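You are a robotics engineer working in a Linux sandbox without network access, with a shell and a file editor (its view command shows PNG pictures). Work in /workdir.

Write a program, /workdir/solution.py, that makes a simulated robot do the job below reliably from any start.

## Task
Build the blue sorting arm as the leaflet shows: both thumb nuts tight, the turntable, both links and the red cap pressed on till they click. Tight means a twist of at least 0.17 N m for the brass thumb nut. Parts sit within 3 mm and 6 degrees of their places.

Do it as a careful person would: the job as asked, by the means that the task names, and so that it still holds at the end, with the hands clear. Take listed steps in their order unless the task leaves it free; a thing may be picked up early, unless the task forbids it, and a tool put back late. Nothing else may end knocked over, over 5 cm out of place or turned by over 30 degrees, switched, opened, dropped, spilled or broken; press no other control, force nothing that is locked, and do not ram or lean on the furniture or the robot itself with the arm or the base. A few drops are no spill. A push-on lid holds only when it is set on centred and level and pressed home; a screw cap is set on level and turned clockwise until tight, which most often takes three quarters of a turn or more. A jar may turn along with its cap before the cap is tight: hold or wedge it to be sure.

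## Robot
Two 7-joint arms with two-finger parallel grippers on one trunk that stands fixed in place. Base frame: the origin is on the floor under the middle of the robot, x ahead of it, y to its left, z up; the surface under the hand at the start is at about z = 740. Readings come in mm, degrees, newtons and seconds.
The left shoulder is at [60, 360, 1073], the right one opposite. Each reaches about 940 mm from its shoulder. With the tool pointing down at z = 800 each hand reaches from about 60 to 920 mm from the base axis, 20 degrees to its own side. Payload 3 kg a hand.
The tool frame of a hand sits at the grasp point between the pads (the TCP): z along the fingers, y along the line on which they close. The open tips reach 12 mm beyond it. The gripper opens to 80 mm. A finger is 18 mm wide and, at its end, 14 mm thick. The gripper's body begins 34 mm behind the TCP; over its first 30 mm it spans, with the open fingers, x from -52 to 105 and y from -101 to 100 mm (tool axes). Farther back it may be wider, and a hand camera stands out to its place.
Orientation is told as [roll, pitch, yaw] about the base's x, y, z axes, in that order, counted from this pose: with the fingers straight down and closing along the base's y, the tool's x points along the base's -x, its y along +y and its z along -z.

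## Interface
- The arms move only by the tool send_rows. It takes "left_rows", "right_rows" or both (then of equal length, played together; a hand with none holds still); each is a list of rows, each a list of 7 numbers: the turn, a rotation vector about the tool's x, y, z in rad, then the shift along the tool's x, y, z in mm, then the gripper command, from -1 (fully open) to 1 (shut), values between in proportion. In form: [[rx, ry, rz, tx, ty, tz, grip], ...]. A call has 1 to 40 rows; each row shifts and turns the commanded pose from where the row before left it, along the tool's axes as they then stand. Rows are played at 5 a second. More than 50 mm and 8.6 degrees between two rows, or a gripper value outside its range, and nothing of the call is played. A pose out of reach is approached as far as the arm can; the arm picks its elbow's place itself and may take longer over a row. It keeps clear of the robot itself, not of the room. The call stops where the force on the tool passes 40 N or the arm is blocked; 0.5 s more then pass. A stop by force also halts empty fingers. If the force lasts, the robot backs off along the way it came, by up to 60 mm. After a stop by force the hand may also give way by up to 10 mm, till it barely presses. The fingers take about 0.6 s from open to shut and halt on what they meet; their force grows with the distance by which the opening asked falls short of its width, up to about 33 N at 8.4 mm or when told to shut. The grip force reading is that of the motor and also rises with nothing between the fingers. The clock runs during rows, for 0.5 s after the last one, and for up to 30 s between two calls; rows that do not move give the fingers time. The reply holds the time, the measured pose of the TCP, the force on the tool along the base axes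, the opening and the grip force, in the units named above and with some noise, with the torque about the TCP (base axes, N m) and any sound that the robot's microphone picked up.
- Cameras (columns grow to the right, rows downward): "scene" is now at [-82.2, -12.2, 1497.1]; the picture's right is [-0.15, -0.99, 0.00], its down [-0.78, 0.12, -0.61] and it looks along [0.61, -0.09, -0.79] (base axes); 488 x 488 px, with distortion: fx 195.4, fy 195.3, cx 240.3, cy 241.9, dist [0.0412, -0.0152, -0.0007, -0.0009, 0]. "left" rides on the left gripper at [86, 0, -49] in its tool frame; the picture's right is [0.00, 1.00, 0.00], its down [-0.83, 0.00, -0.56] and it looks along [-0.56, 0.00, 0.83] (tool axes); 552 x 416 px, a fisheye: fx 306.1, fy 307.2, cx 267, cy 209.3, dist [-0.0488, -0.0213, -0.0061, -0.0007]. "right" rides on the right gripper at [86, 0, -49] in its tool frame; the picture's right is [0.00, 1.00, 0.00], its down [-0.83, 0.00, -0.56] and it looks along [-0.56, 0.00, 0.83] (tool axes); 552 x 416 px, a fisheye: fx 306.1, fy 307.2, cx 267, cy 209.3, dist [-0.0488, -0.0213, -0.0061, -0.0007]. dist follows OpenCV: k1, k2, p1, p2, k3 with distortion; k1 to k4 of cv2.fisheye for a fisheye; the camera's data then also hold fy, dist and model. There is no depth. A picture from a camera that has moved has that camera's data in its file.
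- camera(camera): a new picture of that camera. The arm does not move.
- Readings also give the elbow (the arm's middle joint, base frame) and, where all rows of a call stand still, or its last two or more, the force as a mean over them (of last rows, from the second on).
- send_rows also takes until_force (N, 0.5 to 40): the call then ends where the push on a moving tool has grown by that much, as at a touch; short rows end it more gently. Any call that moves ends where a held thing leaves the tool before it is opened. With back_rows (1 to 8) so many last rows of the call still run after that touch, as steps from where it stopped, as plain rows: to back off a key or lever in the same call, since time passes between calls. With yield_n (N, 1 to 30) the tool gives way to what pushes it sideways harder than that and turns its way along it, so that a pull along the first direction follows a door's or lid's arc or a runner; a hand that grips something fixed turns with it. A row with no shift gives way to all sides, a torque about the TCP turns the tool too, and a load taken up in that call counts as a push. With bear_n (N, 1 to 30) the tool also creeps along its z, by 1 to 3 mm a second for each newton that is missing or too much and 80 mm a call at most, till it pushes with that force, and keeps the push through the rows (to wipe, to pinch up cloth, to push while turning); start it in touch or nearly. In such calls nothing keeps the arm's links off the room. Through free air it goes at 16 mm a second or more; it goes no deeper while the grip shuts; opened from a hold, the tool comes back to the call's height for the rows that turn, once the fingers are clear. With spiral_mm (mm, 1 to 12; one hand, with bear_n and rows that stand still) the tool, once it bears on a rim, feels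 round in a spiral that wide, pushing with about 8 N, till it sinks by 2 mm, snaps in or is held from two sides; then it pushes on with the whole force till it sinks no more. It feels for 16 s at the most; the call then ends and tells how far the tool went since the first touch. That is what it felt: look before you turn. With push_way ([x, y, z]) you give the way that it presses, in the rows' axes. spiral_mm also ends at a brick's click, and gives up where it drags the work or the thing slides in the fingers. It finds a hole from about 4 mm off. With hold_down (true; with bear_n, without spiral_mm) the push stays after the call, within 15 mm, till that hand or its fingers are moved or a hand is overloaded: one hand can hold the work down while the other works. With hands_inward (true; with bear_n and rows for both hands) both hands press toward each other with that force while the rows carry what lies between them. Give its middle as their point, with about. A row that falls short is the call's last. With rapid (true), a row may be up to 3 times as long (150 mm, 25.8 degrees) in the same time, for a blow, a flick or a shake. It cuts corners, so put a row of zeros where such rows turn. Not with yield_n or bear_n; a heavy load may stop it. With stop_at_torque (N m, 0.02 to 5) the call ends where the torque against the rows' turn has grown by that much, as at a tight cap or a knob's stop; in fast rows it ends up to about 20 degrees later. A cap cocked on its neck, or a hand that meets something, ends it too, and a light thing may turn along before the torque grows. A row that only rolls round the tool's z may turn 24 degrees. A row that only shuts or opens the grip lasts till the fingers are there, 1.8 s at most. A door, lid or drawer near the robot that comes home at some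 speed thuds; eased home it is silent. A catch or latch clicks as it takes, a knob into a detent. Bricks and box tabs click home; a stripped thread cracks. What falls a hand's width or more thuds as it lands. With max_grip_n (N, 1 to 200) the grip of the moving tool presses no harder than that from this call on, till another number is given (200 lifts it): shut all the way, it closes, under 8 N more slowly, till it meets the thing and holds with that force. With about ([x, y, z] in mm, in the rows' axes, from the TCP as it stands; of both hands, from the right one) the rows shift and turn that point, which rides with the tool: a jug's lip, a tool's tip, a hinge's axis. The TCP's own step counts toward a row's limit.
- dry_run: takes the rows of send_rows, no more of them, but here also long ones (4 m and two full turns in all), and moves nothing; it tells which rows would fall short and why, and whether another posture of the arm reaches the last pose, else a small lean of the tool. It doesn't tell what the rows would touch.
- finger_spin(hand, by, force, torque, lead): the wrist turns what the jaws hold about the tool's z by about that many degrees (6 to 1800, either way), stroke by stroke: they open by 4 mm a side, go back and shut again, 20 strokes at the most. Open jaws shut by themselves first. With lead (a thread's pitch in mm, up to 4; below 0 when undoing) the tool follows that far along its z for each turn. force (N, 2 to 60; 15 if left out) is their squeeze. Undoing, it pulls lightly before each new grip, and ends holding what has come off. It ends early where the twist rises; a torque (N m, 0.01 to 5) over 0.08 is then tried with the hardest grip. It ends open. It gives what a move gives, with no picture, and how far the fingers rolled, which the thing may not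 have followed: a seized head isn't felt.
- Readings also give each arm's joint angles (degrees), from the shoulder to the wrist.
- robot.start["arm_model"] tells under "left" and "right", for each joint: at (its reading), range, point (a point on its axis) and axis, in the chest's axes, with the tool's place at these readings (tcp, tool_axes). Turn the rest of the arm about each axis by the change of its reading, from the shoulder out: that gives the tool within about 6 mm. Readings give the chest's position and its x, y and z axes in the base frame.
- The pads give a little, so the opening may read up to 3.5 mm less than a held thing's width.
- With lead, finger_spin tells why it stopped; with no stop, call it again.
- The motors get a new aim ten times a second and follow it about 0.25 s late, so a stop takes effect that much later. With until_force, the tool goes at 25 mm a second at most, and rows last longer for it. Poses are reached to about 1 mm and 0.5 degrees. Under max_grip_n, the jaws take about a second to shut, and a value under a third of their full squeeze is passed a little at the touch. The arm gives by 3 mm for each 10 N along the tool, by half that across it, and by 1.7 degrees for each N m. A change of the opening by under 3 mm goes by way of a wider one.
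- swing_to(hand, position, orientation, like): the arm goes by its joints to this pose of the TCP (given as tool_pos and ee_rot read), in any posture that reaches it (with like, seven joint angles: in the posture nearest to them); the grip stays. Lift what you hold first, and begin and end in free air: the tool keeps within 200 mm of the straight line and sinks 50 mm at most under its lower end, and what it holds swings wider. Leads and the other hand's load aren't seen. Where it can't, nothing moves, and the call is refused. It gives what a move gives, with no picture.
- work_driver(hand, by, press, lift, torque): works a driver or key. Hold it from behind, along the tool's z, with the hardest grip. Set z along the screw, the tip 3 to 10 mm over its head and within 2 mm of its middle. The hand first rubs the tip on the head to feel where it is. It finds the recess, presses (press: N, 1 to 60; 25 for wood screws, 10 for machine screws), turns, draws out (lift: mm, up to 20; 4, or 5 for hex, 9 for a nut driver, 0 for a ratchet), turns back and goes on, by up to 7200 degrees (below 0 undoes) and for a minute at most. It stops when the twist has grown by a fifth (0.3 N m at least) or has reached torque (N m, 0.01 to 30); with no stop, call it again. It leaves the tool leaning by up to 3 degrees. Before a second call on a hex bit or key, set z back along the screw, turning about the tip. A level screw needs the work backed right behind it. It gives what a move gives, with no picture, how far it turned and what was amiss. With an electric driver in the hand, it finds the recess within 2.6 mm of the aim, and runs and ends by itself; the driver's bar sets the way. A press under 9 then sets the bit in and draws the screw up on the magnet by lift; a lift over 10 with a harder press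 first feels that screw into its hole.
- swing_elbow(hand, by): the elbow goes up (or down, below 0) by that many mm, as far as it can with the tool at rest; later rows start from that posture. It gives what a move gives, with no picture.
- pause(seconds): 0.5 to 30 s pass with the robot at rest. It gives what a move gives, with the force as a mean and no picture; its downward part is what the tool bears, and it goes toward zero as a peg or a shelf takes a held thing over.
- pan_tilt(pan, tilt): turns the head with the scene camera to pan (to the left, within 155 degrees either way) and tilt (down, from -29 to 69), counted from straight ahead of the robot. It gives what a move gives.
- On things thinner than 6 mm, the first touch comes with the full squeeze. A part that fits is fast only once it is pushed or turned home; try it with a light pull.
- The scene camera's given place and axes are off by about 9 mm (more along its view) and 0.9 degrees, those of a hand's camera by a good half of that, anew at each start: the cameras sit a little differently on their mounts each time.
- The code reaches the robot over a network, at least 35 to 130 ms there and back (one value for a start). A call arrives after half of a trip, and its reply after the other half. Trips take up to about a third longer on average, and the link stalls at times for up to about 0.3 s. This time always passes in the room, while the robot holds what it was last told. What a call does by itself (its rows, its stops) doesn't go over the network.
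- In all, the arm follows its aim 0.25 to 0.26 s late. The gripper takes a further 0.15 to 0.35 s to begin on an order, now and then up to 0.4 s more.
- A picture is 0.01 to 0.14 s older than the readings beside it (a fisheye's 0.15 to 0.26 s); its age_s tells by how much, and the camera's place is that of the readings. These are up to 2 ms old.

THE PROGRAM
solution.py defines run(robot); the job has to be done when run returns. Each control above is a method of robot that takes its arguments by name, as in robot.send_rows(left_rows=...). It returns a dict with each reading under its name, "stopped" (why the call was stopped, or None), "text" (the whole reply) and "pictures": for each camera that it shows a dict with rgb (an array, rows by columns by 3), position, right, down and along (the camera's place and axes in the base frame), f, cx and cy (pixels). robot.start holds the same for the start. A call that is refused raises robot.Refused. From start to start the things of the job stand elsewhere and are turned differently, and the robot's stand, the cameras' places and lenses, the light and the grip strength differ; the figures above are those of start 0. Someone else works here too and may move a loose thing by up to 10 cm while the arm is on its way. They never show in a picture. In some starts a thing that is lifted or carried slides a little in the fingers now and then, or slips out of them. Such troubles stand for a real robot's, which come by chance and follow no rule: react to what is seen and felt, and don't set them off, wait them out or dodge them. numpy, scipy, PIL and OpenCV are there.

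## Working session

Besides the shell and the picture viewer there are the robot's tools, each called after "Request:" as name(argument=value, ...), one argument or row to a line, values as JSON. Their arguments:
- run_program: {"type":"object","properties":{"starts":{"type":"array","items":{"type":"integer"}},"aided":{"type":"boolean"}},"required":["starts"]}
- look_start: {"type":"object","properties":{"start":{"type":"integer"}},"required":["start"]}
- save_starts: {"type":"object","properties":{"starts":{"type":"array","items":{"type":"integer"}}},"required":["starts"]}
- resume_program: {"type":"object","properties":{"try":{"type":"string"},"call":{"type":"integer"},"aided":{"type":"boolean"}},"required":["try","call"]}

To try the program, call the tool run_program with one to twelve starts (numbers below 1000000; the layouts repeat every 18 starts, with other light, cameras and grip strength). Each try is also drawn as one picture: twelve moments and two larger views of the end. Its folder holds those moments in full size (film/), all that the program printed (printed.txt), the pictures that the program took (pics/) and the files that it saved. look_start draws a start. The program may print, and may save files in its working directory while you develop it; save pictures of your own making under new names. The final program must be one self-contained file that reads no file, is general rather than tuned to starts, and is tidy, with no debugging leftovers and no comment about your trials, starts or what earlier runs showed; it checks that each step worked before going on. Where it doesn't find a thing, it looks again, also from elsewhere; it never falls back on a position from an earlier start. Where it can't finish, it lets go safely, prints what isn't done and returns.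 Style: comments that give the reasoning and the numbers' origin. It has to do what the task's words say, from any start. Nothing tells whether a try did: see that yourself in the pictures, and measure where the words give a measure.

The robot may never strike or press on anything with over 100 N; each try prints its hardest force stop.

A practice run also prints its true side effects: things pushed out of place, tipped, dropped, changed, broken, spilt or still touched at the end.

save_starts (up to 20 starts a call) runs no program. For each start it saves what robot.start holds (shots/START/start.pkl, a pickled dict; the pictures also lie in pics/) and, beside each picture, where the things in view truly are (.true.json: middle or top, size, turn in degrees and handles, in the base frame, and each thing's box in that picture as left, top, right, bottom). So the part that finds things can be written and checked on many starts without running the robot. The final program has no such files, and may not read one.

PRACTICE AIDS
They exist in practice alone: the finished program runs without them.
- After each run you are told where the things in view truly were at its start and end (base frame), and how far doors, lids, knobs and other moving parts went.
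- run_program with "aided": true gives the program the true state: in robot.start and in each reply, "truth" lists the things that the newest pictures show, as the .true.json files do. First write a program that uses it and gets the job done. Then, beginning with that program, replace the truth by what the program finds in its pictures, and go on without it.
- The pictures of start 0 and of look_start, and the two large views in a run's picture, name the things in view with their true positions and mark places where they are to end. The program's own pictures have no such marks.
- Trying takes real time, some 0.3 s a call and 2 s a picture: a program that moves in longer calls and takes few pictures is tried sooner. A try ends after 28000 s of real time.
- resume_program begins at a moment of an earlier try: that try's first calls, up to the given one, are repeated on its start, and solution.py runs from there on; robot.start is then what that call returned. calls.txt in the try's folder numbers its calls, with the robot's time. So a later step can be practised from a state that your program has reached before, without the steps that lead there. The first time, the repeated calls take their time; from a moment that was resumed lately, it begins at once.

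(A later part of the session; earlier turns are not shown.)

```bash
cd /workdir; wc src/*; cat src/00* 2>/dev/null; cat src/10_geometry.py src/20_kit.py
```

```text
   276   1524  11915 src/10_geometry.py
   268   2090  14601 src/20_kit.py
   251   1511  12678 src/30_arm.py
   182   1261  10307 src/40_room.py
   235   1609  12475 src/50_camera.py
   204   1551  11935 src/55_find.py
   316   2017  16934 src/60_eyes.py
   131    885   7402 src/70_grips.py
   139   1061   8482 src/75_plan.py
    72    551   4399 src/77_push.py
   312   1798  14592 src/80_job.py
  2386  15858 125720 total
"""Build the blue sorting arm as its leaflet shows.

The hand cameras are first calibrated on the kit's base.  Then each part, in the leaflet's order,
is found and measured by fitting its model to the pictures, carried with a grip that is clear at
both ends, felt into its place, and looked at again.  A part that lies the wrong way up is first
set down the right way; one that slid, fell or did not go home is found and fitted anew.

Lengths are in mm, angles in degrees, forces in N.  A pose is a 4 x 4 matrix in the base frame.
"""
import collections
import functools
import itertools
import math

import cv2
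import numpy as np
from scipy.spatial import ConvexHull, cKDTree
from scipy.spatial.transform import Rotation


class Trouble(Exception):
    """An attempt has failed; after a fresh look another may succeed."""


# --------------------------------------------------------------------------------------------
# Poses
# --------------------------------------------------------------------------------------------

X, Y, Z = np.eye(3)
SAME = np.eye(4)


def norm(v):
    return np.linalg.norm(v, axis=-1)


def unit(v):
    v = np.asarray(v, float)
    return v / (norm(v)[..., None] + 1e-12)


def angle(a, b):
    return np.degrees(np.arccos(np.clip((unit(a) * unit(b)).sum(-1), -1, 1)))


def bearing(v):
    return np.degrees(np.arctan2(v[..., 1], v[..., 0]))


def frame(axes=None, place=(0, 0, 0)):
    pose = np.eye(4)
    if axes is not None:
        pose[:3, :3] = axes
    pose[:3, 3] = place
    return pose


def shift(*place):
    return frame(None, place if len(place) == 3 else place[0])


def spin(axis, degrees, about=(0, 0, 0)):
    axes = Rotation.from_rotvec(unit(axis) * math.radians(degrees)).as_matrix()
    return frame(axes, about - axes @ about)


YAWS = np.array([spin(Z, yaw) for yaw in range(0, 360, 30)])


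def align(a, b, about=(0, 0, 0)):
    """The smallest turn that takes direction a to b."""
    axis = np.cross(unit(a), unit(b))
    if norm(axis) < 1e-6:
        axis = np.cross(a, X if abs(unit(a)[0]) < 0.9 else Y)
    return spin(axis, angle(a, b), about)


def inv(pose):
    return frame(pose[:3, :3].T, -pose[:3, :3].T @ pose[:3, 3])


def apply(pose, points):
    return np.asarray(points) @ pose[:3, :3].T + pose[:3, 3]


def moved(poses, points):
    """Points under many poses at once."""
    return points @ poses[..., :3, :3].swapaxes(-1, -2) + poses[..., None, :3, 3]


def twist(v):
    """Pose from a shift and a rotation vector (rad); untwist is the reverse."""
    return frame(Rotation.from_rotvec(v[3:]).as_matrix(), v[:3])


def untwist(pose):
    return np.r_[pose[:3, 3], Rotation.from_matrix(pose[:3, :3]).as_rotvec()]


def apart(a, b, point=(0, 0, 0)):
    """Distance (of a point that rides with them) and angle between two poses."""
    cosine = (np.trace(a[:3, :3].T @ b[:3, :3]) - 1) / 2
    return norm(apply(a, point) - apply(b, point)), math.degrees(math.acos(np.clip(cosine, -1, 1)))


def between(a, b, step, turn=8.0):
    """Poses on the straight way from a to b, without a, at most step mm and turn degrees apart."""
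    way = untwist(inv(a) @ b)
    count = max(1, math.ceil(max(norm(way[:3]) / step, math.degrees(norm(way[3:])) / turn)))
    return [a @ twist(way * k / count) for k in range(1, count + 1)]


# --------------------------------------------------------------------------------------------
# Shapes: unions of convex prisms with holes
# --------------------------------------------------------------------------------------------

class Solid:
    """A convex body between two outlines.  Paint only adds edges and colour to a face."""

    def __init__(self, low, high, colour=None, holes=(), smooth=False, paint=False):
        self.low, self.high, self.colour = low, high, colour
        self.holes, self.smooth, self.paint = holes, smooth, paint
        self.corners = np.vstack([low, high])
        end = np.cross(low[1] - low[0], low[2] - low[1])
        normals = unit(np.vstack([np.cross(np.roll(low, -1, 0) - low, high - low), end, end]))
        on = np.vstack([low, low[:1], high[:1]])
        normals *= np.sign(((on - self.corners.mean(0)) * normals).sum(1))[:, None]
        self.planes = np.c_[normals, (normals * on).sum(1)]

    def edges(self, step):
        """Points along the edges, each with the edge's direction."""
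        found = [np.zeros((0, 6))]
        if self.smooth:
            for ring in (self.low, self.high):
                middle = ring.mean(0)
                u, v = ring[0] - middle, ring[len(ring) // 4] - middle
                count = max(8, round(2 * math.pi * norm(u) / step))
                a = (np.arange(count)[:, None] + 0.5) * 2 * math.pi / count
                found.append(np.c_[middle + u * np.cos(a) + v * np.sin(a),
                                   unit(v * np.cos(a) - u * np.sin(a))])
            return np.vstack(found)
        ends = np.vstack([np.roll(self.low, -1, 0), np.roll(self.high, -1, 0), self.high])
        for a, b in zip(np.vstack([self.low, self.high, self.low]), ends):
            count = max(round(norm(b - a) / step), int(norm(b - a) > 2.2))
            along = (np.arange(count)[:, None] + 0.5) / max(count, 1)
            found.append(np.c_[a + (b - a) * along, np.tile(unit(b - a), (count, 1))])
        return np.vstack(found)

    def outline(self):
        """Corners, with points between them on long edges, which a fisheye bends."""
        return np.vstack([self.corners, self.edges(15.0)[:, :3]])

    def skin(self, step):
        """Points on all faces and edges."""
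        def spread(a, b):
            count = math.ceil(np.max(norm(b - a)) / step) + 1
            return np.linspace(a, b, count).reshape(-1, 3)

        rims = [spread(ring, np.roll(ring, -1, 0)) for ring in (self.low, self.high)]
        return np.vstack([spread(*rims)] + [spread(rim, rim.mean(0) + 0 * rim) for rim in rims])


def prism(outline, start, end, axis='z', colour=None, **more):
    """An outline drawn out along an axis: (x, y) along z, (x, z) along y."""
    order = {'z': [0, 1, 2], 'y': [0, 2, 1]}[axis]
    low, high = (np.c_[outline, np.full(len(outline), float(h))][:, order] for h in (start, end))
    return Solid(low, high, colour, **more)


def box(xs, ys, zs, colour=None, **more):
    """Each extent is a pair of limits, or a width about zero."""
    (x0, x1), (y0, y1), zs = (sorted(v) if np.ndim(v) else (-v / 2, v / 2) for v in (xs, ys, zs))
    return prism([(x0, y0), (x1, y0), (x1, y1), (x0, y1)], *zs, 'z', colour, **more)


def rod(diameter, start, end, colour=None, at=(0, 0), axis='z', **more):
    a = np.linspace(0, 2 * math.pi, 24 if diameter > 12 else 12, endpoint=False)
    ring = np.c_[np.cos(a), np.sin(a)] * diameter / 2 + at
    return prism(ring, start, end, axis, colour, smooth=True, **more)


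def around(middle, width):
    return middle - width / 2, middle + width / 2


def thin(points, cell):
    """One point of each cell of a grid."""
    return points[np.unique(np.round(points / cell).astype(int), axis=0, return_index=True)[1]]


class Shape:
    """Solids together, with what the cameras and the collision tests need; step is the spacing of points on edges."""

    def __init__(self, solids, step=2.0):
        self.solids, self.step = solids, step
        self.bodies = [s for s in solids if not s.paint]
        self.holes = [(i, hole) for i, body in enumerate(self.bodies) for hole in body.holes]
        every = self.bodies + [hole for _, hole in self.holes]
        self.planes = np.vstack([s.planes for s in every])
        self.first = np.cumsum([0] + [len(s.planes) for s in every])[:-1]
        self.sign = np.where(np.arange(len(self.planes)) < sum(len(s.planes) for s in self.bodies), 1, -1)
        self.corners = np.vstack([s.corners for s in self.bodies])
        self.low, self.high = self.corners.min(0), self.corners.max(0)
        self.middle = (self.low + self.high) / 2
        self.radius = norm(self.corners - self.middle).max()

    def inside(self, points):
        within = np.maximum.reduceat(points @ self.planes[:, :3].T - self.planes[:, 3], self.first, 1) < 1e-6
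        for j, (i, _) in enumerate(self.holes, len(self.bodies)):
            within[:, i] &= ~within[:, j]
        return within[:, :len(self.bodies)].any(1)

    def hides(self, points, eye, slack=0.2):
        """Which points the shape hides from the eye; slack keeps it from hiding its own skin."""
        gap = self.planes[:, 3] - slack * self.sign - points @ self.planes[:, :3].T
        rate = (eye - points) @ self.planes[:, :3].T + 1e-9
        cut = gap / rate
        enter = np.maximum(np.maximum.reduceat(np.where(rate < 0, cut, -1e9), self.first, 1), 0)
        leave = np.minimum(np.minimum.reduceat(np.where(rate > 0, cut, 1e9), self.first, 1), 1)
        hit = enter < leave
        for j, (i, _) in enumerate(self.holes, len(self.bodies)):
            hit[:, i] &= (enter[:, j] > enter[:, i]) | (leave[:, j] < leave[:, i])
        return hit[:, :len(self.bodies)].any(1)

    def edges(self):
        """True edges only: a small ring round a seam between flush solids lies just half inside."""
        found = []
        a = np.arange(24)[:, None] * math.pi / 12 + 0.1
        for solid in self.solids + [hole for _, hole in self.holes]:
            edge = solid.edges(self.step)
            u = unit(np.cross(edge[:, 3:], (0.31, 0.53, 0.79)))[:, None]
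            ring = edge[:, None, :3] + 0.45 * (u * np.cos(a) + np.cross(edge[:, None, 3:], u) * np.sin(a))
            count = self.inside(ring.reshape(-1, 3)).reshape(-1, 24).sum(1)
            found.append(edge[solid.paint | ((count % 24 > 0) & (abs(count - 12) > 1))])
        return np.vstack(found)

    def shafts(self):
        """Points along the axes of the round bodies, with direction and radius."""
        found = [np.zeros((0, 7))]
        for body in self.bodies:
            if body.smooth:
                a, b = body.low.mean(0), body.high.mean(0)
                count = max(1, round(norm(b - a) / self.step))
                points = a + (b - a) * (np.arange(count)[:, None] + 0.5) / count
                found.append(np.c_[points, np.tile([*unit(b - a), norm(body.low[0] - a)], (count, 1))])
        return np.vstack(found)

    def lines(self, eye):
        """The edges, and the outlines of the round bodies as seen from the eye."""
        middle, axis, radius = self.shafts[:, :3], self.shafts[:, 3:6], self.shafts[:, 6:]
        out = eye - middle
        out -= axis * (out * axis).sum(1, keepdims=True)
        near = np.minimum(radius / (norm(out)[:, None] + 1e-9), 1)
        side = np.cross(axis, unit(out)) * np.sqrt(1 - near ** 2)
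        return np.vstack([self.edges] + [np.c_[middle + radius * (unit(out) * near + k * side), axis]
                                         for k in (1, -1)])

    def aspects(self):
        """Directions all round the shape; for each, 64 of the lines seen from there, and their full count."""
        k = np.arange(200) + 0.5
        ways = np.c_[np.sqrt(1 - (k / 100 - 1) ** 2)[:, None] * np.c_[np.cos(2.4 * k), np.sin(2.4 * k)], k / 100 - 1]
        seen = [lines[~self.hides(lines[:, :3], eye)]
                for eye in self.middle + ways * (200 + self.radius) for lines in [self.lines(eye)]]
        return (ways, np.array([s[np.linspace(0, len(s) - 1, 64).astype(int)] for s in seen]),
                np.array([len(s) for s in seen]))

    def cloud(self):
        """Points on the surface, dense along the edges, for collision tests.  Slabs add edges only."""
        faces = [thin(s.skin(3.0), 5.0) for s in self.bodies if np.sort(np.ptp(s.corners, axis=0))[1] < 100]
        edges = [s.edges(2.5)[:, :3] for s in self.bodies]
        return thin(np.vstack([self.corners] + edges + faces), 1.6)
# --------------------------------------------------------------------------------------------
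# The kit.  Sizes were measured in close pictures of the parts.  Each part is drawn as it stands
# in the finished arm, with its origin underneath: x runs from the rest post to the large servo,
# y along the two studs.
# --------------------------------------------------------------------------------------------

TABLE = 740.0   # from the task
MAT = 9.0       # thickness of the board on which the kit is laid out
BOTH = (1, -1)

BASE = Shape([box((-130, 60), 150, (0, 8), 'white'),
              box(around(10, 48.7), 28.6, (8, 21), 'white', holes=[box(around(10, 41), 21.4, (8, 21))]),
              *[rod(13.8, 8, 44, 'white', (0, 56 * k)) for k in BOTH],
              *[rod(6, 44, 60, 'steel', (0, 56 * k)) for k in BOTH],
              rod(11.8, 8, 55, 'white', (-110, 0)),
              rod(27, 55, 65.5, 'white', (-110, 0), holes=[rod(21, 59, 65.5, None, (-110, 0))])], 3.0)


def slotted_rack(x, y, size, slot):
    return box(around(x, size[0]), around(y, size[1]), (0, size[2]), 'wood',
               holes=[box(around(x, slot[0]), around(y, slot[1]), (0, size[2]))])


# The board and its racks, about the place where the base stands on it.
BOARD = Shape([box((-200, 130), 680, (-MAT, 0), 'board')], 10.0)
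RACKS = Shape([*[slotted_rack(60, y, (59.5, 16.3, 11.6), (50.7, 7.7)) for y in (300, 245)],
               *[slotted_rack(75, y, (29.2, 17.2, 19.7), (20.8, 8.6)) for y in (185, 135)],
               *[box(around(-155, 50), around(235 + 35 * k, 7.7), (0, 8), 'wood') for k in BOTH],
               box(around(-20, 21.5), around(-235, 36), (0, 8), 'wood'),
               *[box(around(90, 21.5), around(-235 + 38 * k, 8), (0, 65), 'wood',
                     holes=[box(around(90, 8), around(-235 + 38 * k, 8), (58, 65))]) for k in BOTH]], 3.0)

# What stands round the board, with some margin: a wall on the right, a cloth and a binder on the left.
SURROUNDS = [box((-1500, 600), (-900, -635), (-800, 1500)), box((-35, 225), (525, 785), (-MAT, 50)),
             box((275, 600), (710, 850), (-MAT, 330))]

# The leaflet, about the middle of its foot; it leans back by 30 degrees.
LEAFLET = Shape([box((0, 3), 424, (0, 340), 'white')], 10.0)
LEAFLET_LEAN = spin(Y, 30)


class Kind:
    """A kind of part.

    spins: into how many equal steps its symmetry about z divides a turn (12 stands for round).
    flips: whether it is the same upside down.
    holds: where the pads can take it: (point, closing axis, width, cost).
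    """

    def __init__(self, name, colour, solids, holds, spins=1, flips=False, step=2.0):
        self.name, self.colour, self.holds = name, colour, holds
        self.shape, self.round = Shape(solids, step), spins == 12
        overs = [SAME, spin(Y, 180, self.shape.middle)] if flips else [SAME]
        self.alike = np.array([over @ spin(Z, 360 * k / spins) for over in overs for k in range(spins)])

    def centre(self):
        """Centre of gravity; steel weighs about six times as much as the plastics."""
        mass = [ConvexHull(s.corners).volume * (6 if s.colour == 'steel' else 1) for s in self.shape.bodies]
        return np.average([s.corners.mean(0) for s in self.shape.bodies], axis=0, weights=mass)

    def rests(self):
        """The poses in which the part lies still on the plane z = 0, the upright one first."""
        found = []
        planes = ConvexHull(self.shape.corners).equations
        for down in planes[np.argsort(planes[:, 2]), :3]:
            if self.round:
                down = np.array([math.hypot(*down[:2]), 0, down[2]])
            if any(angle(self.alike[:, :3, :3] @ down, -pose[2, :3]).min() < 12 for pose in found):
                continue
            pose = self.grounded(align(down, -Z))
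            if self.footing(pose) > 0.1 * apply(pose, self.centre)[2]:
                found.append(pose)
        return found

    def lies(self):
        """The poses in which it may be found, and their lean: at rest, or propped on an edge, at any yaw."""
        most = min(54, 900 / self.shape.radius)   # the board's edge props a small part more steeply
        leans = [(0, 0), *itertools.product(np.linspace(0, most, round(most / 18) + 1)[1:], range(0, 360, 60))]
        poses = [self.grounded(spin(spin(Z, toward)[:3, 0], lean) @ rest)
                 for rest in self.rests for lean, toward in leans]
        yaws = np.array([spin(Z, yaw) for yaw in range(0, 360, 10)])
        return ((yaws[:, None] @ np.array(poses)).reshape(-1, 4, 4),
                np.tile([lean for lean, _ in leans], len(yaws) * len(self.rests)))

    def marrow(self):
        """Points inside the solids that have the part's main colour."""
        points = np.random.default_rng(0).uniform(self.shape.low, self.shape.high, (4000, 3))
        return points[Shape([s for s in self.shape.bodies if s.colour == self.colour]).inside(points)][:24]

    def grounded(self, pose):
        """The pose moved so that the centre of gravity is over the origin and the part touches z = 0."""
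        centre = apply(pose, self.centre)
        return shift(-centre[0], -centre[1], -apply(pose, self.shape.corners)[:, 2].min()) @ pose

    def footing(self, pose):
        """How far the centre of gravity lies within the footprint of a grounded pose."""
        corners = apply(pose, self.shape.corners)
        feet = corners[corners[:, 2] < 0.5, :2]
        return -ConvexHull(np.vstack([feet + d for d in 0.01 * np.eye(3, 2)])).equations[:, 2].max()

    def steepness(self, pose):
        """By how many degrees the part's axis is off upright."""
        return angle(self.alike[:, :3, 2] @ pose[:3, :3].T, Z).min()

    def rolled(self, pose):
        """A round part's pose, turned about its axis so that its y is level, as in its rests."""
        return pose @ spin(Z, bearing(-pose[2, :3])) if self.round else pose

    def levelled(self, pose):
        """The pose tipped about the centre of gravity to the nearest rest."""
        pose = self.rolled(pose)
        downs = np.array([pose[:3, :3] @ same[:3, :3] @ -rest[2, :3] for rest in self.rests for same in self.alike])
        return align(downs[downs[:, 2].argmin()], -Z, apply(pose, self.centre)) @ pose

    def nearest(self, pose, to):
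        """Of the poses that put the part just where pose does, the one most like another."""
        options = pose @ self.alike
        best = options[np.argmax((options[:, :3, :3] * to[:3, :3]).sum((1, 2)))]
        if self.round:
            turn = best[:3, :3].T @ to[:3, :3]
            best = best @ spin(Z, math.degrees(math.atan2(turn[1, 0] - turn[0, 1], turn[0, 0] + turn[1, 1])))
        return best


SERVO = Kind('large servo', 'black',
             [box((-10, 30), 20, (0, 36), 'black'), box((-17, 37), 20, (27, 29.5), 'black'),
              rod(11, 36, 41, 'black'), box(6, 6, (41, 47.5), 'brass'),
              *[box((-8, 28), (10 * k, 10.3 * k), (2, 12), 'red', paint=True) for k in BOTH]],
             [((10, 0, 28), Y, 20, 0), ((10, 0, 18), Y, 20, 0.5), ((10, 0, 14), X, 40, 1),
              ((10, 0, 28.2), X, 54, 1), ((19, 0, 18), Z, 36, 2)])

PLATE = Kind('clamp plate', 'white',
             [box(36, 136, (0, 5), 'white', holes=[rod(14, 0, 5), *[rod(6.7, 0, 5, None, (0, 56 * k)) for k in BOTH]])],
             [((0, 0, 2.5), X, 36, 0), ((0, 20.5, 2.5), X, 36, 0.5), ((0, 40, 2.5), X, 36, 1.5),
              ((0, 60, 2.5), X, 36, 3), ((8, 25, 2.5), Z, 5, 3)], spins=2, flips=True, step=3.0)

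NUT = Kind('thumb nut', 'brass',
           [rod(d, *zs, 'brass', holes=[rod(6.3, *zs)]) for d, zs in ((14.5, (0, 4.6)), (24.5, (4.6, 14.2)))],
           [((0, 0, 9.4), Y, 24.5, 0), ((0, 0, 7), Z, 14.2, 3)], spins=12)

TURNTABLE = Kind('turntable', 'blue',
                 [box(55.7, 84, (0, 6), 'blue', holes=[box(6.5, 6.5, (0, 6))]),
                  *[box(55.7, around(32 * k, 12.5), (6, 20), 'blue', holes=[box(49, around(32 * k, 5.8), (6, 20))])
                    for k in BOTH]],
                 [((0, 0, 3), X, 56, 0), ((0, 32, 10), X, 56, 3), ((0, 32, 15), Y, 12.8, 3),
                  ((18, 0, 3), Z, 6, 4)], spins=2, step=3.0)

SIDE = Kind('side plate', 'blue',
            [box(48, 5, (0, 17.6), 'blue'), *[box((7 * k, 24 * k), 5, (17.6, 47), 'blue') for k in BOTH],
             *[box((7 * k, 17.8 * k), 5, (47, 57.5), 'blue') for k in BOTH]],
            [((0, 0, 38), X, 48, 0), ((0, 0, 28), X, 48, 0.3), ((15.5, 0, 40), Y, 5, 1.5),
             ((0, 0, 9), X, 48, 2), ((12.5, 0, 28.7), Z, 57.5, 3)], spins=2)

SMALL = Kind('small servo', 'black',
             [box(12.8, (-15.7, 11.2), (0, 28.5), 'black'),
              *[box((6.4 * k, 11.3 * k), (2.9 * j, 5.4 * j), (0, 28.5), 'white') for k in BOTH for j in BOTH],
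              rod(11.5, 11.2, 15.3, 'black', (0, 22), 'y'), box(5.7, (15.3, 20.7), around(22, 5.7), 'brass')],
             [((0, -11.5, 20), X, 13, 0), ((0, -11.5, 12), X, 13, 0.5), ((0, 2.5, 22), Y, 36.8, 1.5),
              ((0, 0, 14), X, 23, 2), ((0, -3, 14.3), Z, 28.8, 2)])

BRIDGE = Kind('bridge', 'blue',
              [box(48, 79, (0, 5), 'blue', holes=[box(37, around(32 * k, 6), (0, 5)) for k in BOTH]),
               box(10, 30, (5, 17), 'blue')],
              [((0, 0, 12), X, 10, 0), ((0, 0, 12), Y, 30, 0.5), ((0, 0, 2.5), X, 48, 1.5),
               ((0, 30, 2.5), X, 48, 2.5), ((15, 0, 2.5), Z, 5, 4)], spins=2, step=3.0)

# The link is pressed on at its hole, so a grip costs the more the farther it is from there.
LINK_HOLE = np.array([0, 0, 9.0])
LINK = Kind('link', 'blue',
            [box(18, 6, (0, 71), 'blue', holes=[prism(LINK_HOLE[::2] + [(-3.4, -3.4), (3.4, -3.4), (3.4, 3.4), (-3.4, 3.4)], -3, 3, 'y')]),
             *[prism([(2.7 * k, 71), (9 * k, 71), (9 * k, 84), (5.7 * k, 84)], -3, 3, 'y', 'blue') for k in BOTH]],
            [*[((0, 0, z), Y, 6, z / 20 - 2) for z in (46, 52, 60)],
             *[((0, 0, z), X, 18, z / 12) for z in (12, 24, 36, 48, 60, 74)]], spins=2)

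MAGNET = Kind('electromagnet', 'steel', [rod(20, 0, 20, 'steel'), rod(5, 20, 62.5, 'steel')],
              [((0, 0, 34), Y, 5, 0), ((0, 0, 44), Y, 5, 0.5), ((0, 0, 13), Y, 20, 0)],
              spins=12)

HEAD = Kind('wooden head', 'orange', [box(26, 26, (0, 30), 'orange', holes=[rod(6.2, 0, 30)])],
            [((0, 0, 20), Y, 26, 0), ((0, 0, 14), Y, 26, 0.2), ((4, 0, 15), Z, 30, 3)], spins=4, flips=True)

FOREARM = Kind('forearm', 'blue',
               [box(30, 28, (0, 4.5), 'blue', holes=[rod(6.5, 0, 4.5)]), box((60, 70), 20, (24.5, 32), 'blue'),
                *[prism([(15, 0), (117, 46), (117, 59), (15, 10)], 10 * k, 14 * k, 'y', 'blue') for k in BOTH],
                rod(4.5, -62, 62, 'steel', (109.7, 52), 'y')],
               [((65, 0, 28.5), Y, 28, 0), ((80, 0, 36), Y, 28, 0.5), ((48, 0, 20.5), Y, 28, 1),
                ((22, 0, 8), Y, 28, 3), ((0, 0, 2.2), Y, 28, 4)], step=3.0)

# The gloss on the cap's top makes edges like those of the hole in its underside, so that is told by its shade.
CAP = Kind('red cap', 'red', [rod(15.7, 0, 12.7, 'red')], [((0, 0, 7), Y, 16, 0), ((0, 0, 6.5), Z, 13.4, 3)], spins=12)


class Thing:
    """A shape at a pose; the pose is None while it is not known."""

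    def __init__(self, shape, pose=None):
        self.shape, self.pose = shape, pose

    @property
    def middle(self):
        return apply(self.pose, self.shape.middle)

    @property
    def bottom(self):
        return apply(self.pose, self.shape.corners)[:, 2].min()

    @property
    def marks(self):
        """A few points spread over its edges."""
        return apply(self.pose, thin(self.shape.edges[:, :3], self.shape.radius / 3))


class Part(Thing):
    """One part and how it is fitted.

    place: its pose on the base; rack: its pose on the board as the kit is laid out, if it has one.
    way, lead: the direction in which it goes home, and for how far it is guided on that way.
    mates: the parts that decide where it goes, since they have some play on the base.
    thread: how much of the way it has to be screwed.
    """

    def __init__(self, kind, place, lead, mates=(), rack=None, way=-Z, clicks=False, side=0, thread=0):
        super().__init__(kind.shape)
        self.kind, self.place, self.lead, self.mates = kind, place, lead, mates
        self.rack, self.way, self.clicks, self.thread = rack, way, clicks, thread
        self.name = ('', 'left ', 'right ')[side] + kind.name
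        self.fitted = False     # it sits in its place
        self.fast = False       # it has clicked, and must not be pulled at again
        self.balked = False     # it would not go in
        self.last_seen = None   # where to look first when its pose is not known
        self.missing = False    # it has been sought in vain

    @property
    def leeway(self):
        """By what factor its miss may seem too large: pictures err by a millimetre, a click tells more,
        and a nut that seems high has not clamped the plate."""
        return 2.2 if self.fast else 1 if self.thread else 1.3

    def lose(self, place=None):
        self.last_seen = self.middle if place is None else place
        self.pose, self.fitted, self.missing = None, False, False


def leaflet_steps():
    """The parts in the leaflet's order.  Heights add up from the sizes above."""
    def facing(k):
        return spin(Z, 0 if k > 0 else 180)

    servo = Part(SERVO, shift(0, 0, 8), 13)
    plate = Part(PLATE, shift(0, 0, 44), 17, rack=shift(-155, 235, 8))
    nuts = [Part(NUT, shift(0, 56 * k, 49), 12, side=k, thread=6) for k in BOTH]
    turntable = Part(TURNTABLE, shift(0, 0, 50), 6, [servo], clicks=True)
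    sides = [Part(SIDE, shift(0, 32 * k, 56), 14, [turntable], shift(60, y, 0), side=k)
             for k, y in ((-1, 245), (1, 300))]
    smalls = [Part(SMALL, shift(0, 32 * k, 74) @ facing(k), 40, [side], shift(-20, y, 0) @ facing(k), side=k)
              for k, y, side in zip((-1, 1), (215, 290), sides)]
    bridge = Part(BRIDGE, shift(0, 0, 103), 11, sides)
    links = [Part(LINK, shift(0, 50.3 * k, 87), 6, [small], shift(75, y, 0), -k * Y, True, k)
             for k, y, small in zip((-1, 1), (135, 185), smalls)]
    magnet = Part(MAGNET, shift(-110, 0, 59.5), 7)
    head = Part(HEAD, shift(-110, 0, 79), 43, [magnet])
    forearm = Part(FOREARM, shift(-110, 0, 109), 13, [magnet], shift(-20, -235, 8))
    cap = Part(CAP, shift(-110, 0, 115), 7.5, [magnet], clicks=True)
    return [servo, plate, *nuts, turntable, *sides, *smalls, bridge, *links, magnet, head, forearm, cap]
```

```bash
cd /workdir; cat src/30_arm.py src/40_room.py
```

```text
# --------------------------------------------------------------------------------------------
# The arms
# --------------------------------------------------------------------------------------------

POINTING_DOWN = frame(np.diag([-1.0, 1.0, -1.0]))   # the tool at roll, pitch and yaw zero
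WIDEST = 80.0


class Chain:
    """The joints of one arm, to foresee what it can reach and where its links will be."""

    def __init__(self, model, chest):
        self.zero = np.radians(model['at'])
        low, high = np.radians(model['range']).T
        self.middle, self.span = (low + high) / 2, (high - low) / 2
        self.axes = unit(np.array(model['axis']) @ chest[:3, :3].T)
        self.points = apply(chest, model['point'])
        self.tool = chest @ frame(np.array(model['tool_axes']).T, model['tcp'])
        self.cross = np.cross(np.eye(3), self.axes[:, None])
        self.shoulder = self.points[0]
        self.wrist = apply(inv(self.tool), self.points[6])

    def place(self, joints):
        """Axes and points of the joints, and the tool's pose, for many sets of joint angles."""
        a = (joints - self.zero)[..., None, None]
        turns = np.eye(3) + np.sin(a) * self.cross + (1 - np.cos(a)) * (self.cross @ self.cross)
        axes, points = np.zeros((2, len(joints), 7, 3))
        moved = np.tile(SAME, (len(joints), 1, 1))
        for j in range(7):
            axes[:, j] = moved[:, :3, :3] @ self.axes[j]
            points[:, j] = moved[:, :3, :3] @ self.points[j] + moved[:, :3, 3]
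            moved[:, :3, :3] = moved[:, :3, :3] @ turns[:, j]
            moved[:, :3, 3] = points[:, j] - moved[:, :3, :3] @ self.points[j]
        return axes, points, moved @ self.tool

    def miss(self, poses, tools):
        """The shift and turn that are still to go; 300 mm count as much as a radian."""
        turn = Rotation.from_matrix(poses[:, :3, :3] @ tools[:, :3, :3].transpose(0, 2, 1)).as_rotvec()
        return np.c_[(poses[:, :3, 3] - tools[:, :3, 3]) / 300, turn]

    def toward(self, poses, joints, wish):
        """One round of damped least squares; the spare joint moves as near to the wish as it can."""
        axes, points, tools = self.place(joints)
        rates = np.concatenate([np.cross(axes, tools[:, None, :3, 3] - points) / 300, axes], 2)
        left = self.miss(poses, tools) - (wish[:, None] @ rates)[:, 0]
        gram = rates.transpose(0, 2, 1) @ rates + 2e-4 * np.eye(6)
        step = wish + (rates @ np.linalg.solve(gram, left[..., None]))[..., 0]
        return joints + step * np.minimum(1, 0.4 / (abs(step).max(1, keepdims=True) + 1e-9))

    def spare(self, poses, joints, within=0.01):
        """By how many degrees the joints keep from their limits; -99 where they miss the pose."""
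        room = np.degrees(self.span - abs(joints - self.middle))
        # The elbow is straight some 21 degrees before its limit; near there the arm loses its reach.
        room[:, 3] = np.minimum(room[:, 3], np.degrees(joints[:, 3] - self.middle[3] + self.span[3]) - 30)
        room[:, 2] = 75 - np.degrees(abs(joints[:, 2]))   # twisted farther, the elbow sticks out sideways
        return np.where(norm(self.miss(poses, self.place(joints)[2])) < within, room.min(1), -99)

    def solve(self, poses, joints=None):
        """Joint angles for the poses, with the upper arm untwisted and the joints off their limits; and their spare."""
        fresh = joints is None
        if fresh:
            joints = self.upright(poses)
        for _ in range(21 if fresh else 9):
            wish = -0.25 * np.clip((joints - self.middle) / self.span, -1.05, 1.05) ** 9 * (np.arange(7) < 6)
            wish[:, 2] -= 0.1 * joints[:, 2]
            joints = self.toward(poses, joints, wish)
        if fresh:
            joints = self.middle + (joints - self.middle + math.pi) % (2 * math.pi) - math.pi
        return joints, self.spare(poses, joints)

    def follow(self, poses, joints):
        """The joints as rows will take them through the poses: always by the least change, which lets
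        the upper arm twist by some 40 degrees in half a turn of the hand."""
        path = [joints]
        for pose in poses:
            path.append(self.toward(pose[None], path[-1][None], np.zeros((1, 7)))[0])
        return np.array(path[1:])

    def upright(self, poses):
        """First guesses: the posture of the start, swung toward the wrist and rolled like the tool."""
        joints = np.tile(self.zero, (len(poses), 1))
        wrists = poses[:, :3, :3] @ self.wrist + poses[:, :3, 3]
        swing = np.radians(bearing(wrists - self.shoulder) - bearing(self.tool[:3, 3] - self.shoulder))
        turn = poses[:, :3, :3] @ self.tool[:3, :3].T
        roll = np.arctan2(turn[:, 1, 0] - turn[:, 0, 1], turn[:, 0, 0] + turn[:, 1, 1])
        joints[:, 0] += swing * np.sign(self.axes[0, 2])
        joints[:, 6] += (roll - swing) * np.sign(self.axes[6, 2])
        return joints

    def balls(self, joints):
        """Centres of balls of radius LINK_RADIUS that cover the links from the gripper to the shoulder."""
        _, points, tool = self.place(joints)
        flange = tool[:, :3, 3] - 125 * tool[:, :3, 2]
        stations = [flange, points[:, 6], points[:, 4], points[:, 3], points[:, 0]]
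        return np.concatenate([np.linspace(a, b, n, endpoint=False, axis=1)
                               for a, b, n in zip(stations, stations[1:], (2, 2, 6, 4))], 1)


LINK_RADIUS = 62.0


@functools.lru_cache(maxsize=256)
def hand_boxes(inner, outer, sweep=0):
    """The gripper as boxes (middles, half sizes) in tool axes; y stands for both sides.

    The fingers cover all openings from inner to outer; sweep draws the hand out backward, to
    cover its way in.  Sizes are from the task, the fingers' bend from a picture.
    """
    a, b = inner / 2, outer / 2
    limits = np.array([[(-9, 9), (a, b + 14), (-11, 12)],
                       [(-9.5, 9.5), (a + 2, b + 22), (-22, -11)],
                       [(-10, 10), (a + 12, b + 27), (-34, -22)],
                       [(-32, 32), (-101, 101), (-100, -34)],
                       [(-52, 0), (-20, 20), (-92, -48)],
                       [(0, 105), (-17, 17), (-100, -34)]], float)
    limits[:, 2, 0] -= sweep
    return limits.mean(2), np.diff(limits)[..., 0] / 2


def hand_corners(boxes):
    corners = boxes[0][:, None] + boxes[1][:, None] * np.array(list(itertools.product(BOTH, repeat=3)))
    return np.vstack([corners.reshape(-1, 3), corners[:3].reshape(-1, 3) * (1, -1, 1)])


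def hand_gap(tools, boxes, points):
    """For each tool pose, how far the nearest of the points stays outside the hand."""
    gaps = np.full(len(tools), 99.0)
    if len(points):
        points = points.T.astype(np.float32)
        for i in range(0, len(tools), 32):
            back = tools[i:i + 32, :3, :3].transpose(0, 2, 1).astype(np.float32)
            local = back @ points - back @ tools[i:i + 32, :3, 3:].astype(np.float32)
            x, y, z = local[:, 0], abs(local[:, 1]), local[:, 2]
            for middle, half in zip(boxes[0].tolist(), boxes[1].tolist()):
                out = np.maximum(np.maximum(abs(x - middle[0]) - half[0], abs(y - middle[1]) - half[1]),
                                 abs(z - middle[2]) - half[2])
                gaps[i:i + 32] = np.minimum(gaps[i:i + 32], out.min(1))
    return gaps


class Arm:
    """One arm with its latest readings, its camera, and the part it holds."""

    def __init__(self, robot, side):
        start = robot.start
        self.robot, self.side = robot, side
        self.chain = Chain(start['arm_model'][side], frame(np.array(start['chest axes']).T, start['chest position']))
        self.part = None     # the part in the fingers
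        self.hold = None     # its pose in tool axes
        self.held_width = 0.0
        self.shunned = []    # tool poses at which an attempt has failed
        self.clicked = False
        self.read(start)
        self.aim = self.pose
        self.asked = self.opening
        self.camera = Camera(start['pictures'][side], self.pose)

    def read(self, reply):
        def value(name):
            return np.array(reply[f'{self.side}_{name}'], float)

        self.pose = frame(Rotation.from_euler('xyz', value('ee_rot'), degrees=True).as_matrix(),
                          value('tool_pos')) @ POINTING_DOWN
        self.joints = np.radians(value('joint angles'))
        self.force = value('mean force' if f'{self.side}_mean force' in reply else 'force')
        self.torque, self.opening = value('ft_torque'), float(value('opening'))
        self.stopped = reply.get('stopped') or ''
        self.clicked |= any(word in str(reply.get('heard')) for word in ('snap', 'click'))

    def hand(self, own):
        """The gripper as it blocks the view of its own camera, or of the other."""
        return Thing(hand_shape(round(self.opening), own), self.pose)

    def rows(self, poses):
        grip = float(np.clip(1 - 2 * self.asked / WIDEST, -1, 1))
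        steps = [untwist(inv(a) @ b).tolist() for a, b in zip([self.aim, *poses], poses)]
        return {self.side + '_rows': [[*step[3:], *step[:3], grip] for step in steps]}

    def near(self, pose, distance, turn):
        return all(np.less(apart(self.pose, pose), (distance, turn)))

    def play(self, poses, **options):
        self.read(self.robot.send_rows(**self.rows(poses), **options))
        self.aim = poses[-1]

    def send(self, poses=(), still=2, **options):
        """Go through the poses, then stand still for some rows, since the arm follows late."""
        poses = [*poses] + [poses[-1] if len(poses) else self.aim] * still
        for i in range(0, len(poses), 40):
            self.play(poses[i:i + 40], **options)
            if self.stopped:
                break
        for _ in range(2):
            if not (self.stopped or options or self.near(self.aim, 2.5, 1.5)):
                self.play([self.aim] * 2)
        # The joints stick and slip by about a millimetre round the commanded pose.  Taking
        # half of the miss into the aim removes a steady offset without chasing that scatter.
        if self.stopped or 'bear_n' in options or not self.near(self.aim, 5, 3):
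            self.aim = self.pose
        else:
            self.aim = self.aim @ twist(untwist(inv(self.aim) @ self.pose) / 2)
        self.mind_load()

    def swing(self, joints):
        """Go to a posture by the joints; False if the robot refuses."""
        pose = self.chain.place(joints[None])[2][0]
        turn = Rotation.from_matrix((pose @ POINTING_DOWN)[:3, :3]).as_euler('xyz', degrees=True)
        try:
            self.read(self.robot.swing_to(hand=self.side, position=pose[:3, 3].tolist(), orientation=turn.tolist(),
                                          like=np.degrees(joints).tolist()))
        except self.robot.Refused:
            return False
        self.aim = self.pose
        self.mind_load()
        return not self.stopped

    def mind_load(self):
        """Notice a part that has left the fingers, or that they have caught again by a narrower end."""
        if self.part and ('held thing left' in self.stopped or self.opening < self.held_width - 3):
            self.play([self.aim] * 3)   # time for the fingers to shut
            self.held_width = self.opening
            if self.opening > 1.5:
                raise Trouble('it has slid in the fingers')
            self.part.lose(apply(self.pose @ self.hold, self.part.shape.middle))
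            self.part = None
            raise Trouble('it slipped out of the fingers')

    def reaches(self, poses):
        """Ask the robot whether it can go through the poses."""
        poses = poses[:-1][::math.ceil(len(poses) / 36)] + poses[-1:]
        return 'every row is in reach' in self.robot.dry_run(**self.rows(poses))['text']

    def glide(self, pose, step=8.0, **options):
        """A straight move.  The usual 8 mm a row is slow enough for the force stop to keep a bump light."""
        self.send(between(self.aim, pose, step), **options)

    def settle(self, pose, within=0.6, tries=4):
        """Repeat a short move till the scatter of the joints happens to be small."""
        for _ in range(tries):
            if self.near(pose, within, 0.6):
                break
            self.aim = self.pose @ twist(untwist(inv(self.pose) @ self.aim) * 0.4)
            self.glide(pose)

    def bear(self, way, force, **options):
        """Creep along a direction till the tool pushes with that force."""
        self.send(still=4, bear_n=force, push_way=(way @ self.aim[:3, :3]).tolist(), **options)

    def open(self, width):
        self.asked = min(width, WIDEST)
        self.send(still=1)
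# --------------------------------------------------------------------------------------------
# What is known of the room, and ways through it
# --------------------------------------------------------------------------------------------

class Room:
    def __init__(self, arms):
        self.arms = arms
        self.base, self.board, self.racks, self.leaflet = (Thing(s) for s in (BASE, BOARD, RACKS, LEAFLET))
        self.parts = leaflet_steps()

    def other(self, arm):
        return self.arms[arm is self.arms[0]]

    def things(self, but=None):
        """All that stands at a known place."""
        held = [arm.part for arm in self.arms]
        return [t for t in (self.base, self.board, self.racks, self.leaflet, *self.parts)
                if t.pose is not None and t is not but and t not in held]

    def cloud(self, near, reach, but=None):
        """Surface points of the things, as far as they are within reach of any of the near points."""
        points = np.vstack([np.zeros((0, 3))] + [apply(t.pose, t.shape.cloud) for t in self.things(but)])
        return points[np.isfinite(cKDTree(near).query(points, distance_upper_bound=reach)[0])]

    def lost(self):
        return [part for part in self.parts if part.pose is None and not part.missing]

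    def built(self):
        return [self.base] + [part for part in self.parts if part.fitted]

    def goal(self, part, back=0):
        """Where a part belongs, or so many mm before that on its way in.

        Its mates have some play, so they tell where it goes and, unless round, how it is turned.
        Its height is better known from the sizes than from pictures.
        """
        place = shift(-back * part.way) @ part.place
        guides = [mate.pose @ inv(mate.place) for mate in part.mates]
        turns = [guide for guide, mate in zip(guides, part.mates) if not mate.kind.round] or [self.base.pose]
        x, y, _ = np.mean([apply(guide, place[:3, 3]) for guide in guides or [self.base.pose]], 0)
        axes = spin(Z, bearing(sum(turn[:3, 0] for turn in turns))) @ place
        return frame(axes[:3, :3], (x, y, TABLE + MAT + place[2, 3]))

    def nests(self, part):
        """The poses in which a part is held up: in its rack, and in its place once its turn has come."""
        due = all(p.fitted or p.kind is part.kind for p in self.parts[:self.parts.index(part)])
        return [self.base.pose @ pose for pose in (part.rack, part.place if due else None) if pose is not None]

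    def off_goal(self, part, back=0):
        """Distance and angle by which a part is off its place."""
        goal = self.goal(part, back)
        return np.array(apart(part.kind.nearest(part.pose, goal), goal, part.kind.centre))

    def slab_gap(self, points, wary=True):
        """How far points stay from the table, the board and its surrounds, the base's plate and the leaflet.

        While a part's place is not known, all below the top of the tallest part counts as solid.
        """
        gap = points[..., 2] - TABLE - (85 if wary and self.lost() else 0)
        slabs = [(thing.pose, thing.shape.bodies[0]) for thing in (self.board, self.base, self.leaflet)]
        for pose, slab in slabs + [(self.board.pose, slab) for slab in SURROUNDS]:
            if pose is not None:
                local = apply(inv(pose), points) - slab.corners.mean(0)
                gap = np.minimum(gap, (abs(local) - np.ptp(slab.corners, axis=0) / 2).max(-1))
        return gap

    def floor(self, point):
        """Height of the table, board or base's plate under a point."""
        heights = TABLE + np.arange(20, -1, -0.5)
        column = np.c_[np.tile(point[:2], (len(heights), 1)), heights]
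        return heights[np.argmax(self.slab_gap(column, False) <= 0.25)]

    def corner_gap(self, tools, corners):
        return self.slab_gap(moved(tools, corners)).min(-1)

    def parking(self, arm):
        """Where an idle hand waits: beside the board, as far out as the wall allows, clear of the other arm and the view."""
        side = np.sign(arm.chain.shoulder[1])
        out = 430 if self.board.pose is None else np.clip(500 + side * self.board.pose[1, 3], 400, 600)
        return shift(370, side * out, 1080) @ POINTING_DOWN

    def parked(self, arm):
        return arm.chain.solve(self.parking(arm)[None])[0][0]

    def link_gap(self, arm, joints, other_joints):
        """How far the links behind the gripper stay from the things, and the whole arm from the other one."""
        balls = arm.chain.balls(joints)
        gap = self.slab_gap(balls) - LINK_RADIUS
        low = balls[..., 2] < TABLE + 260   # nothing but the leaflet is higher than 180
        if low.any():
            points = self.cloud(balls[low], 120)
            if len(points):
                gap[low] = np.minimum(gap[low], cKDTree(points).query(balls[low])[0] - LINK_RADIUS)
        mine, theirs = (np.concatenate([a.chain.balls(q), self.hand_balls(a, q)], 1)
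                        for a, q in ((arm, joints), (self.other(arm), other_joints[None])))
        return np.minimum(gap.min(1), norm(mine[:, :, None] - theirs[0]).min((1, 2)) - 2 * LINK_RADIUS - 15)

    @staticmethod
    def hand_balls(arm, joints):
        return moved(arm.chain.place(joints)[2], np.array([(0, 55, -65), (0, -55, -65), (55, 0, -65), (0, 0, -35)]))

    def gaps(self, arm, tools, joints):
        """Clearance of the whole arm, and of the part it holds, at each tool pose."""
        boxes = hand_boxes(0, round(max(arm.opening, arm.asked)))
        points = self.cloud(tools[:, :3, 3] - 30 * tools[:, :3, 2], 175)
        gap = np.minimum.reduce([hand_gap(tools, boxes, points), self.corner_gap(tools, hand_corners(boxes)),
                                 self.link_gap(arm, joints, self.other(arm).joints)])
        if arm.part:
            load = apply(arm.hold, thin(arm.part.shape.cloud, 5.0))
            gap = np.minimum(gap, self.corner_gap(tools, load))
            if len(points):
                gap = np.minimum(gap, cKDTree(points).query(moved(tools, load), distance_upper_bound=60)[0].min(1))
        return gap

    def routes(self, arm, end):
        """Clear ways to a tool pose: straight, then over ever higher arches; by rows, then with swings.

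        Each is (poses for rows, postures to swing through, poses for more rows).
        """
        chain, start = arm.chain, arm.aim
        posture, spare = chain.solve(end[None])
        low, top = sorted((start[2, 3], end[2, 3]))
        heights = [low + lift for lift in (50, 110) if low + lift < top - 30] + [top]
        heights += [top + lift for lift in (30, 70, 120, 190) if top + lift < 1160]
        arches = [[shift(0, 0, max(height - pose[2, 3], 0)) @ pose for pose in (start, end)] for height in heights]
        for swung, (a, b) in itertools.product((False, True), [(start, end), *arches] if spare[0] > 0 else []):
            up, down = [start, *between(start, a, 11)], between(b, end, 11)
            rising, over = chain.follow(up, arm.joints), chain.solve(b[None], posture)[0][0]
            # Turning as the joints would, rather than the short way, keeps the wrist within its range.
            count = 2 + int(max(norm(b[:3, 3] - a[:3, 3]) / 11, np.degrees(abs(over - rising[-1])).sum() / 5))
            crossing = np.linspace(rising[-1], over, count)
            across = chain.place(crossing)[2]
            if not swung:
                across[:, :3, 3] = np.linspace(a[:3, 3], b[:3, 3], count)
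                crossing = chain.follow(across, rising[-1])
            tools = np.array([*up, *across, *down])
            joints = np.vstack([rising, crossing, chain.follow(down, crossing[-1])])
            # The robot can shift a few degrees from a joint at its limit to the others.
            if chain.spare(tools, joints, 0.03)[len(up) + 3:].min(initial=0) < -5:
                continue
            # An upper arm twisted by 90 degrees flips over as it passes upright; rows must keep well short of that.
            if not swung and (abs(joints[:, 2]).max() > math.radians(48) or abs(joints[-1] - posture).max() > math.radians(38)):
                continue
            gap = self.gaps(arm, tools, joints)
            # 16 mm of room on the way, twice that in a swing; near its ends rather less than they have themselves.
            gone = np.cumsum(np.r_[0, norm(np.diff(tools[:, :3, 3], axis=0))])
            wanted = np.minimum(*(min(own - 1, 0.6 * own) + 0.1 * np.maximum(far - 15, 0)
                                  for own, far in ((gap[0], gone), (gap[-1], gone[-1] - gone))))
            first, last = len(up), len(up) + count - 1
            if (gap < np.minimum(wanted, 16)).any() or (swung and gap[first:last + 1].min() < 32):
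                continue
            if swung:   # in pieces, since a long swing would stray farther from the straight line than the robot allows
                pieces = 1 + int(abs(over - rising[-1])[:6].max() / math.radians(50))
                yield (self.paced(tools[:first], gap), np.linspace(rising[-1], over, pieces + 1)[1:],
                       self.paced(tools[last:], gap[last:]))
            else:
                yield self.paced(tools, gap), [], []

    @staticmethod
    def paced(tools, gap):
        """Thin a dense way out to rows: long ones in the open, short ones near things."""
        kept = [0]
        for i in range(1, len(tools) - 1):
            distance, turn = apart(tools[kept[-1]], tools[i + 1])
            if distance > np.clip(gap[kept[-1]:i + 3].min(), 12, 46) or turn > 8.2:
                kept.append(i)
        return [tools[i] for i in kept[1:]] + [tools[-1]]

    def travel(self, arm, pose):
        """Take the hand to a pose by a clear way; False where there is none."""
        def walk(way):
            if not arm.reaches(way):
                return False
            arm.send([p for a, b in zip([arm.aim, *way], way) for p in between(a, b, 48, 8.4)])
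            if arm.stopped or not arm.near(way[-1], 20, 6):
                raise Trouble(f'the {arm.side} hand was stopped on its way ({arm.stopped or "out of reach"})')
            return True

        for first, postures, last in self.routes(arm, pose):
            if walk(first):
                return not last or (all(arm.swing(joints) for joints in postures) and walk(last))
        return False
```

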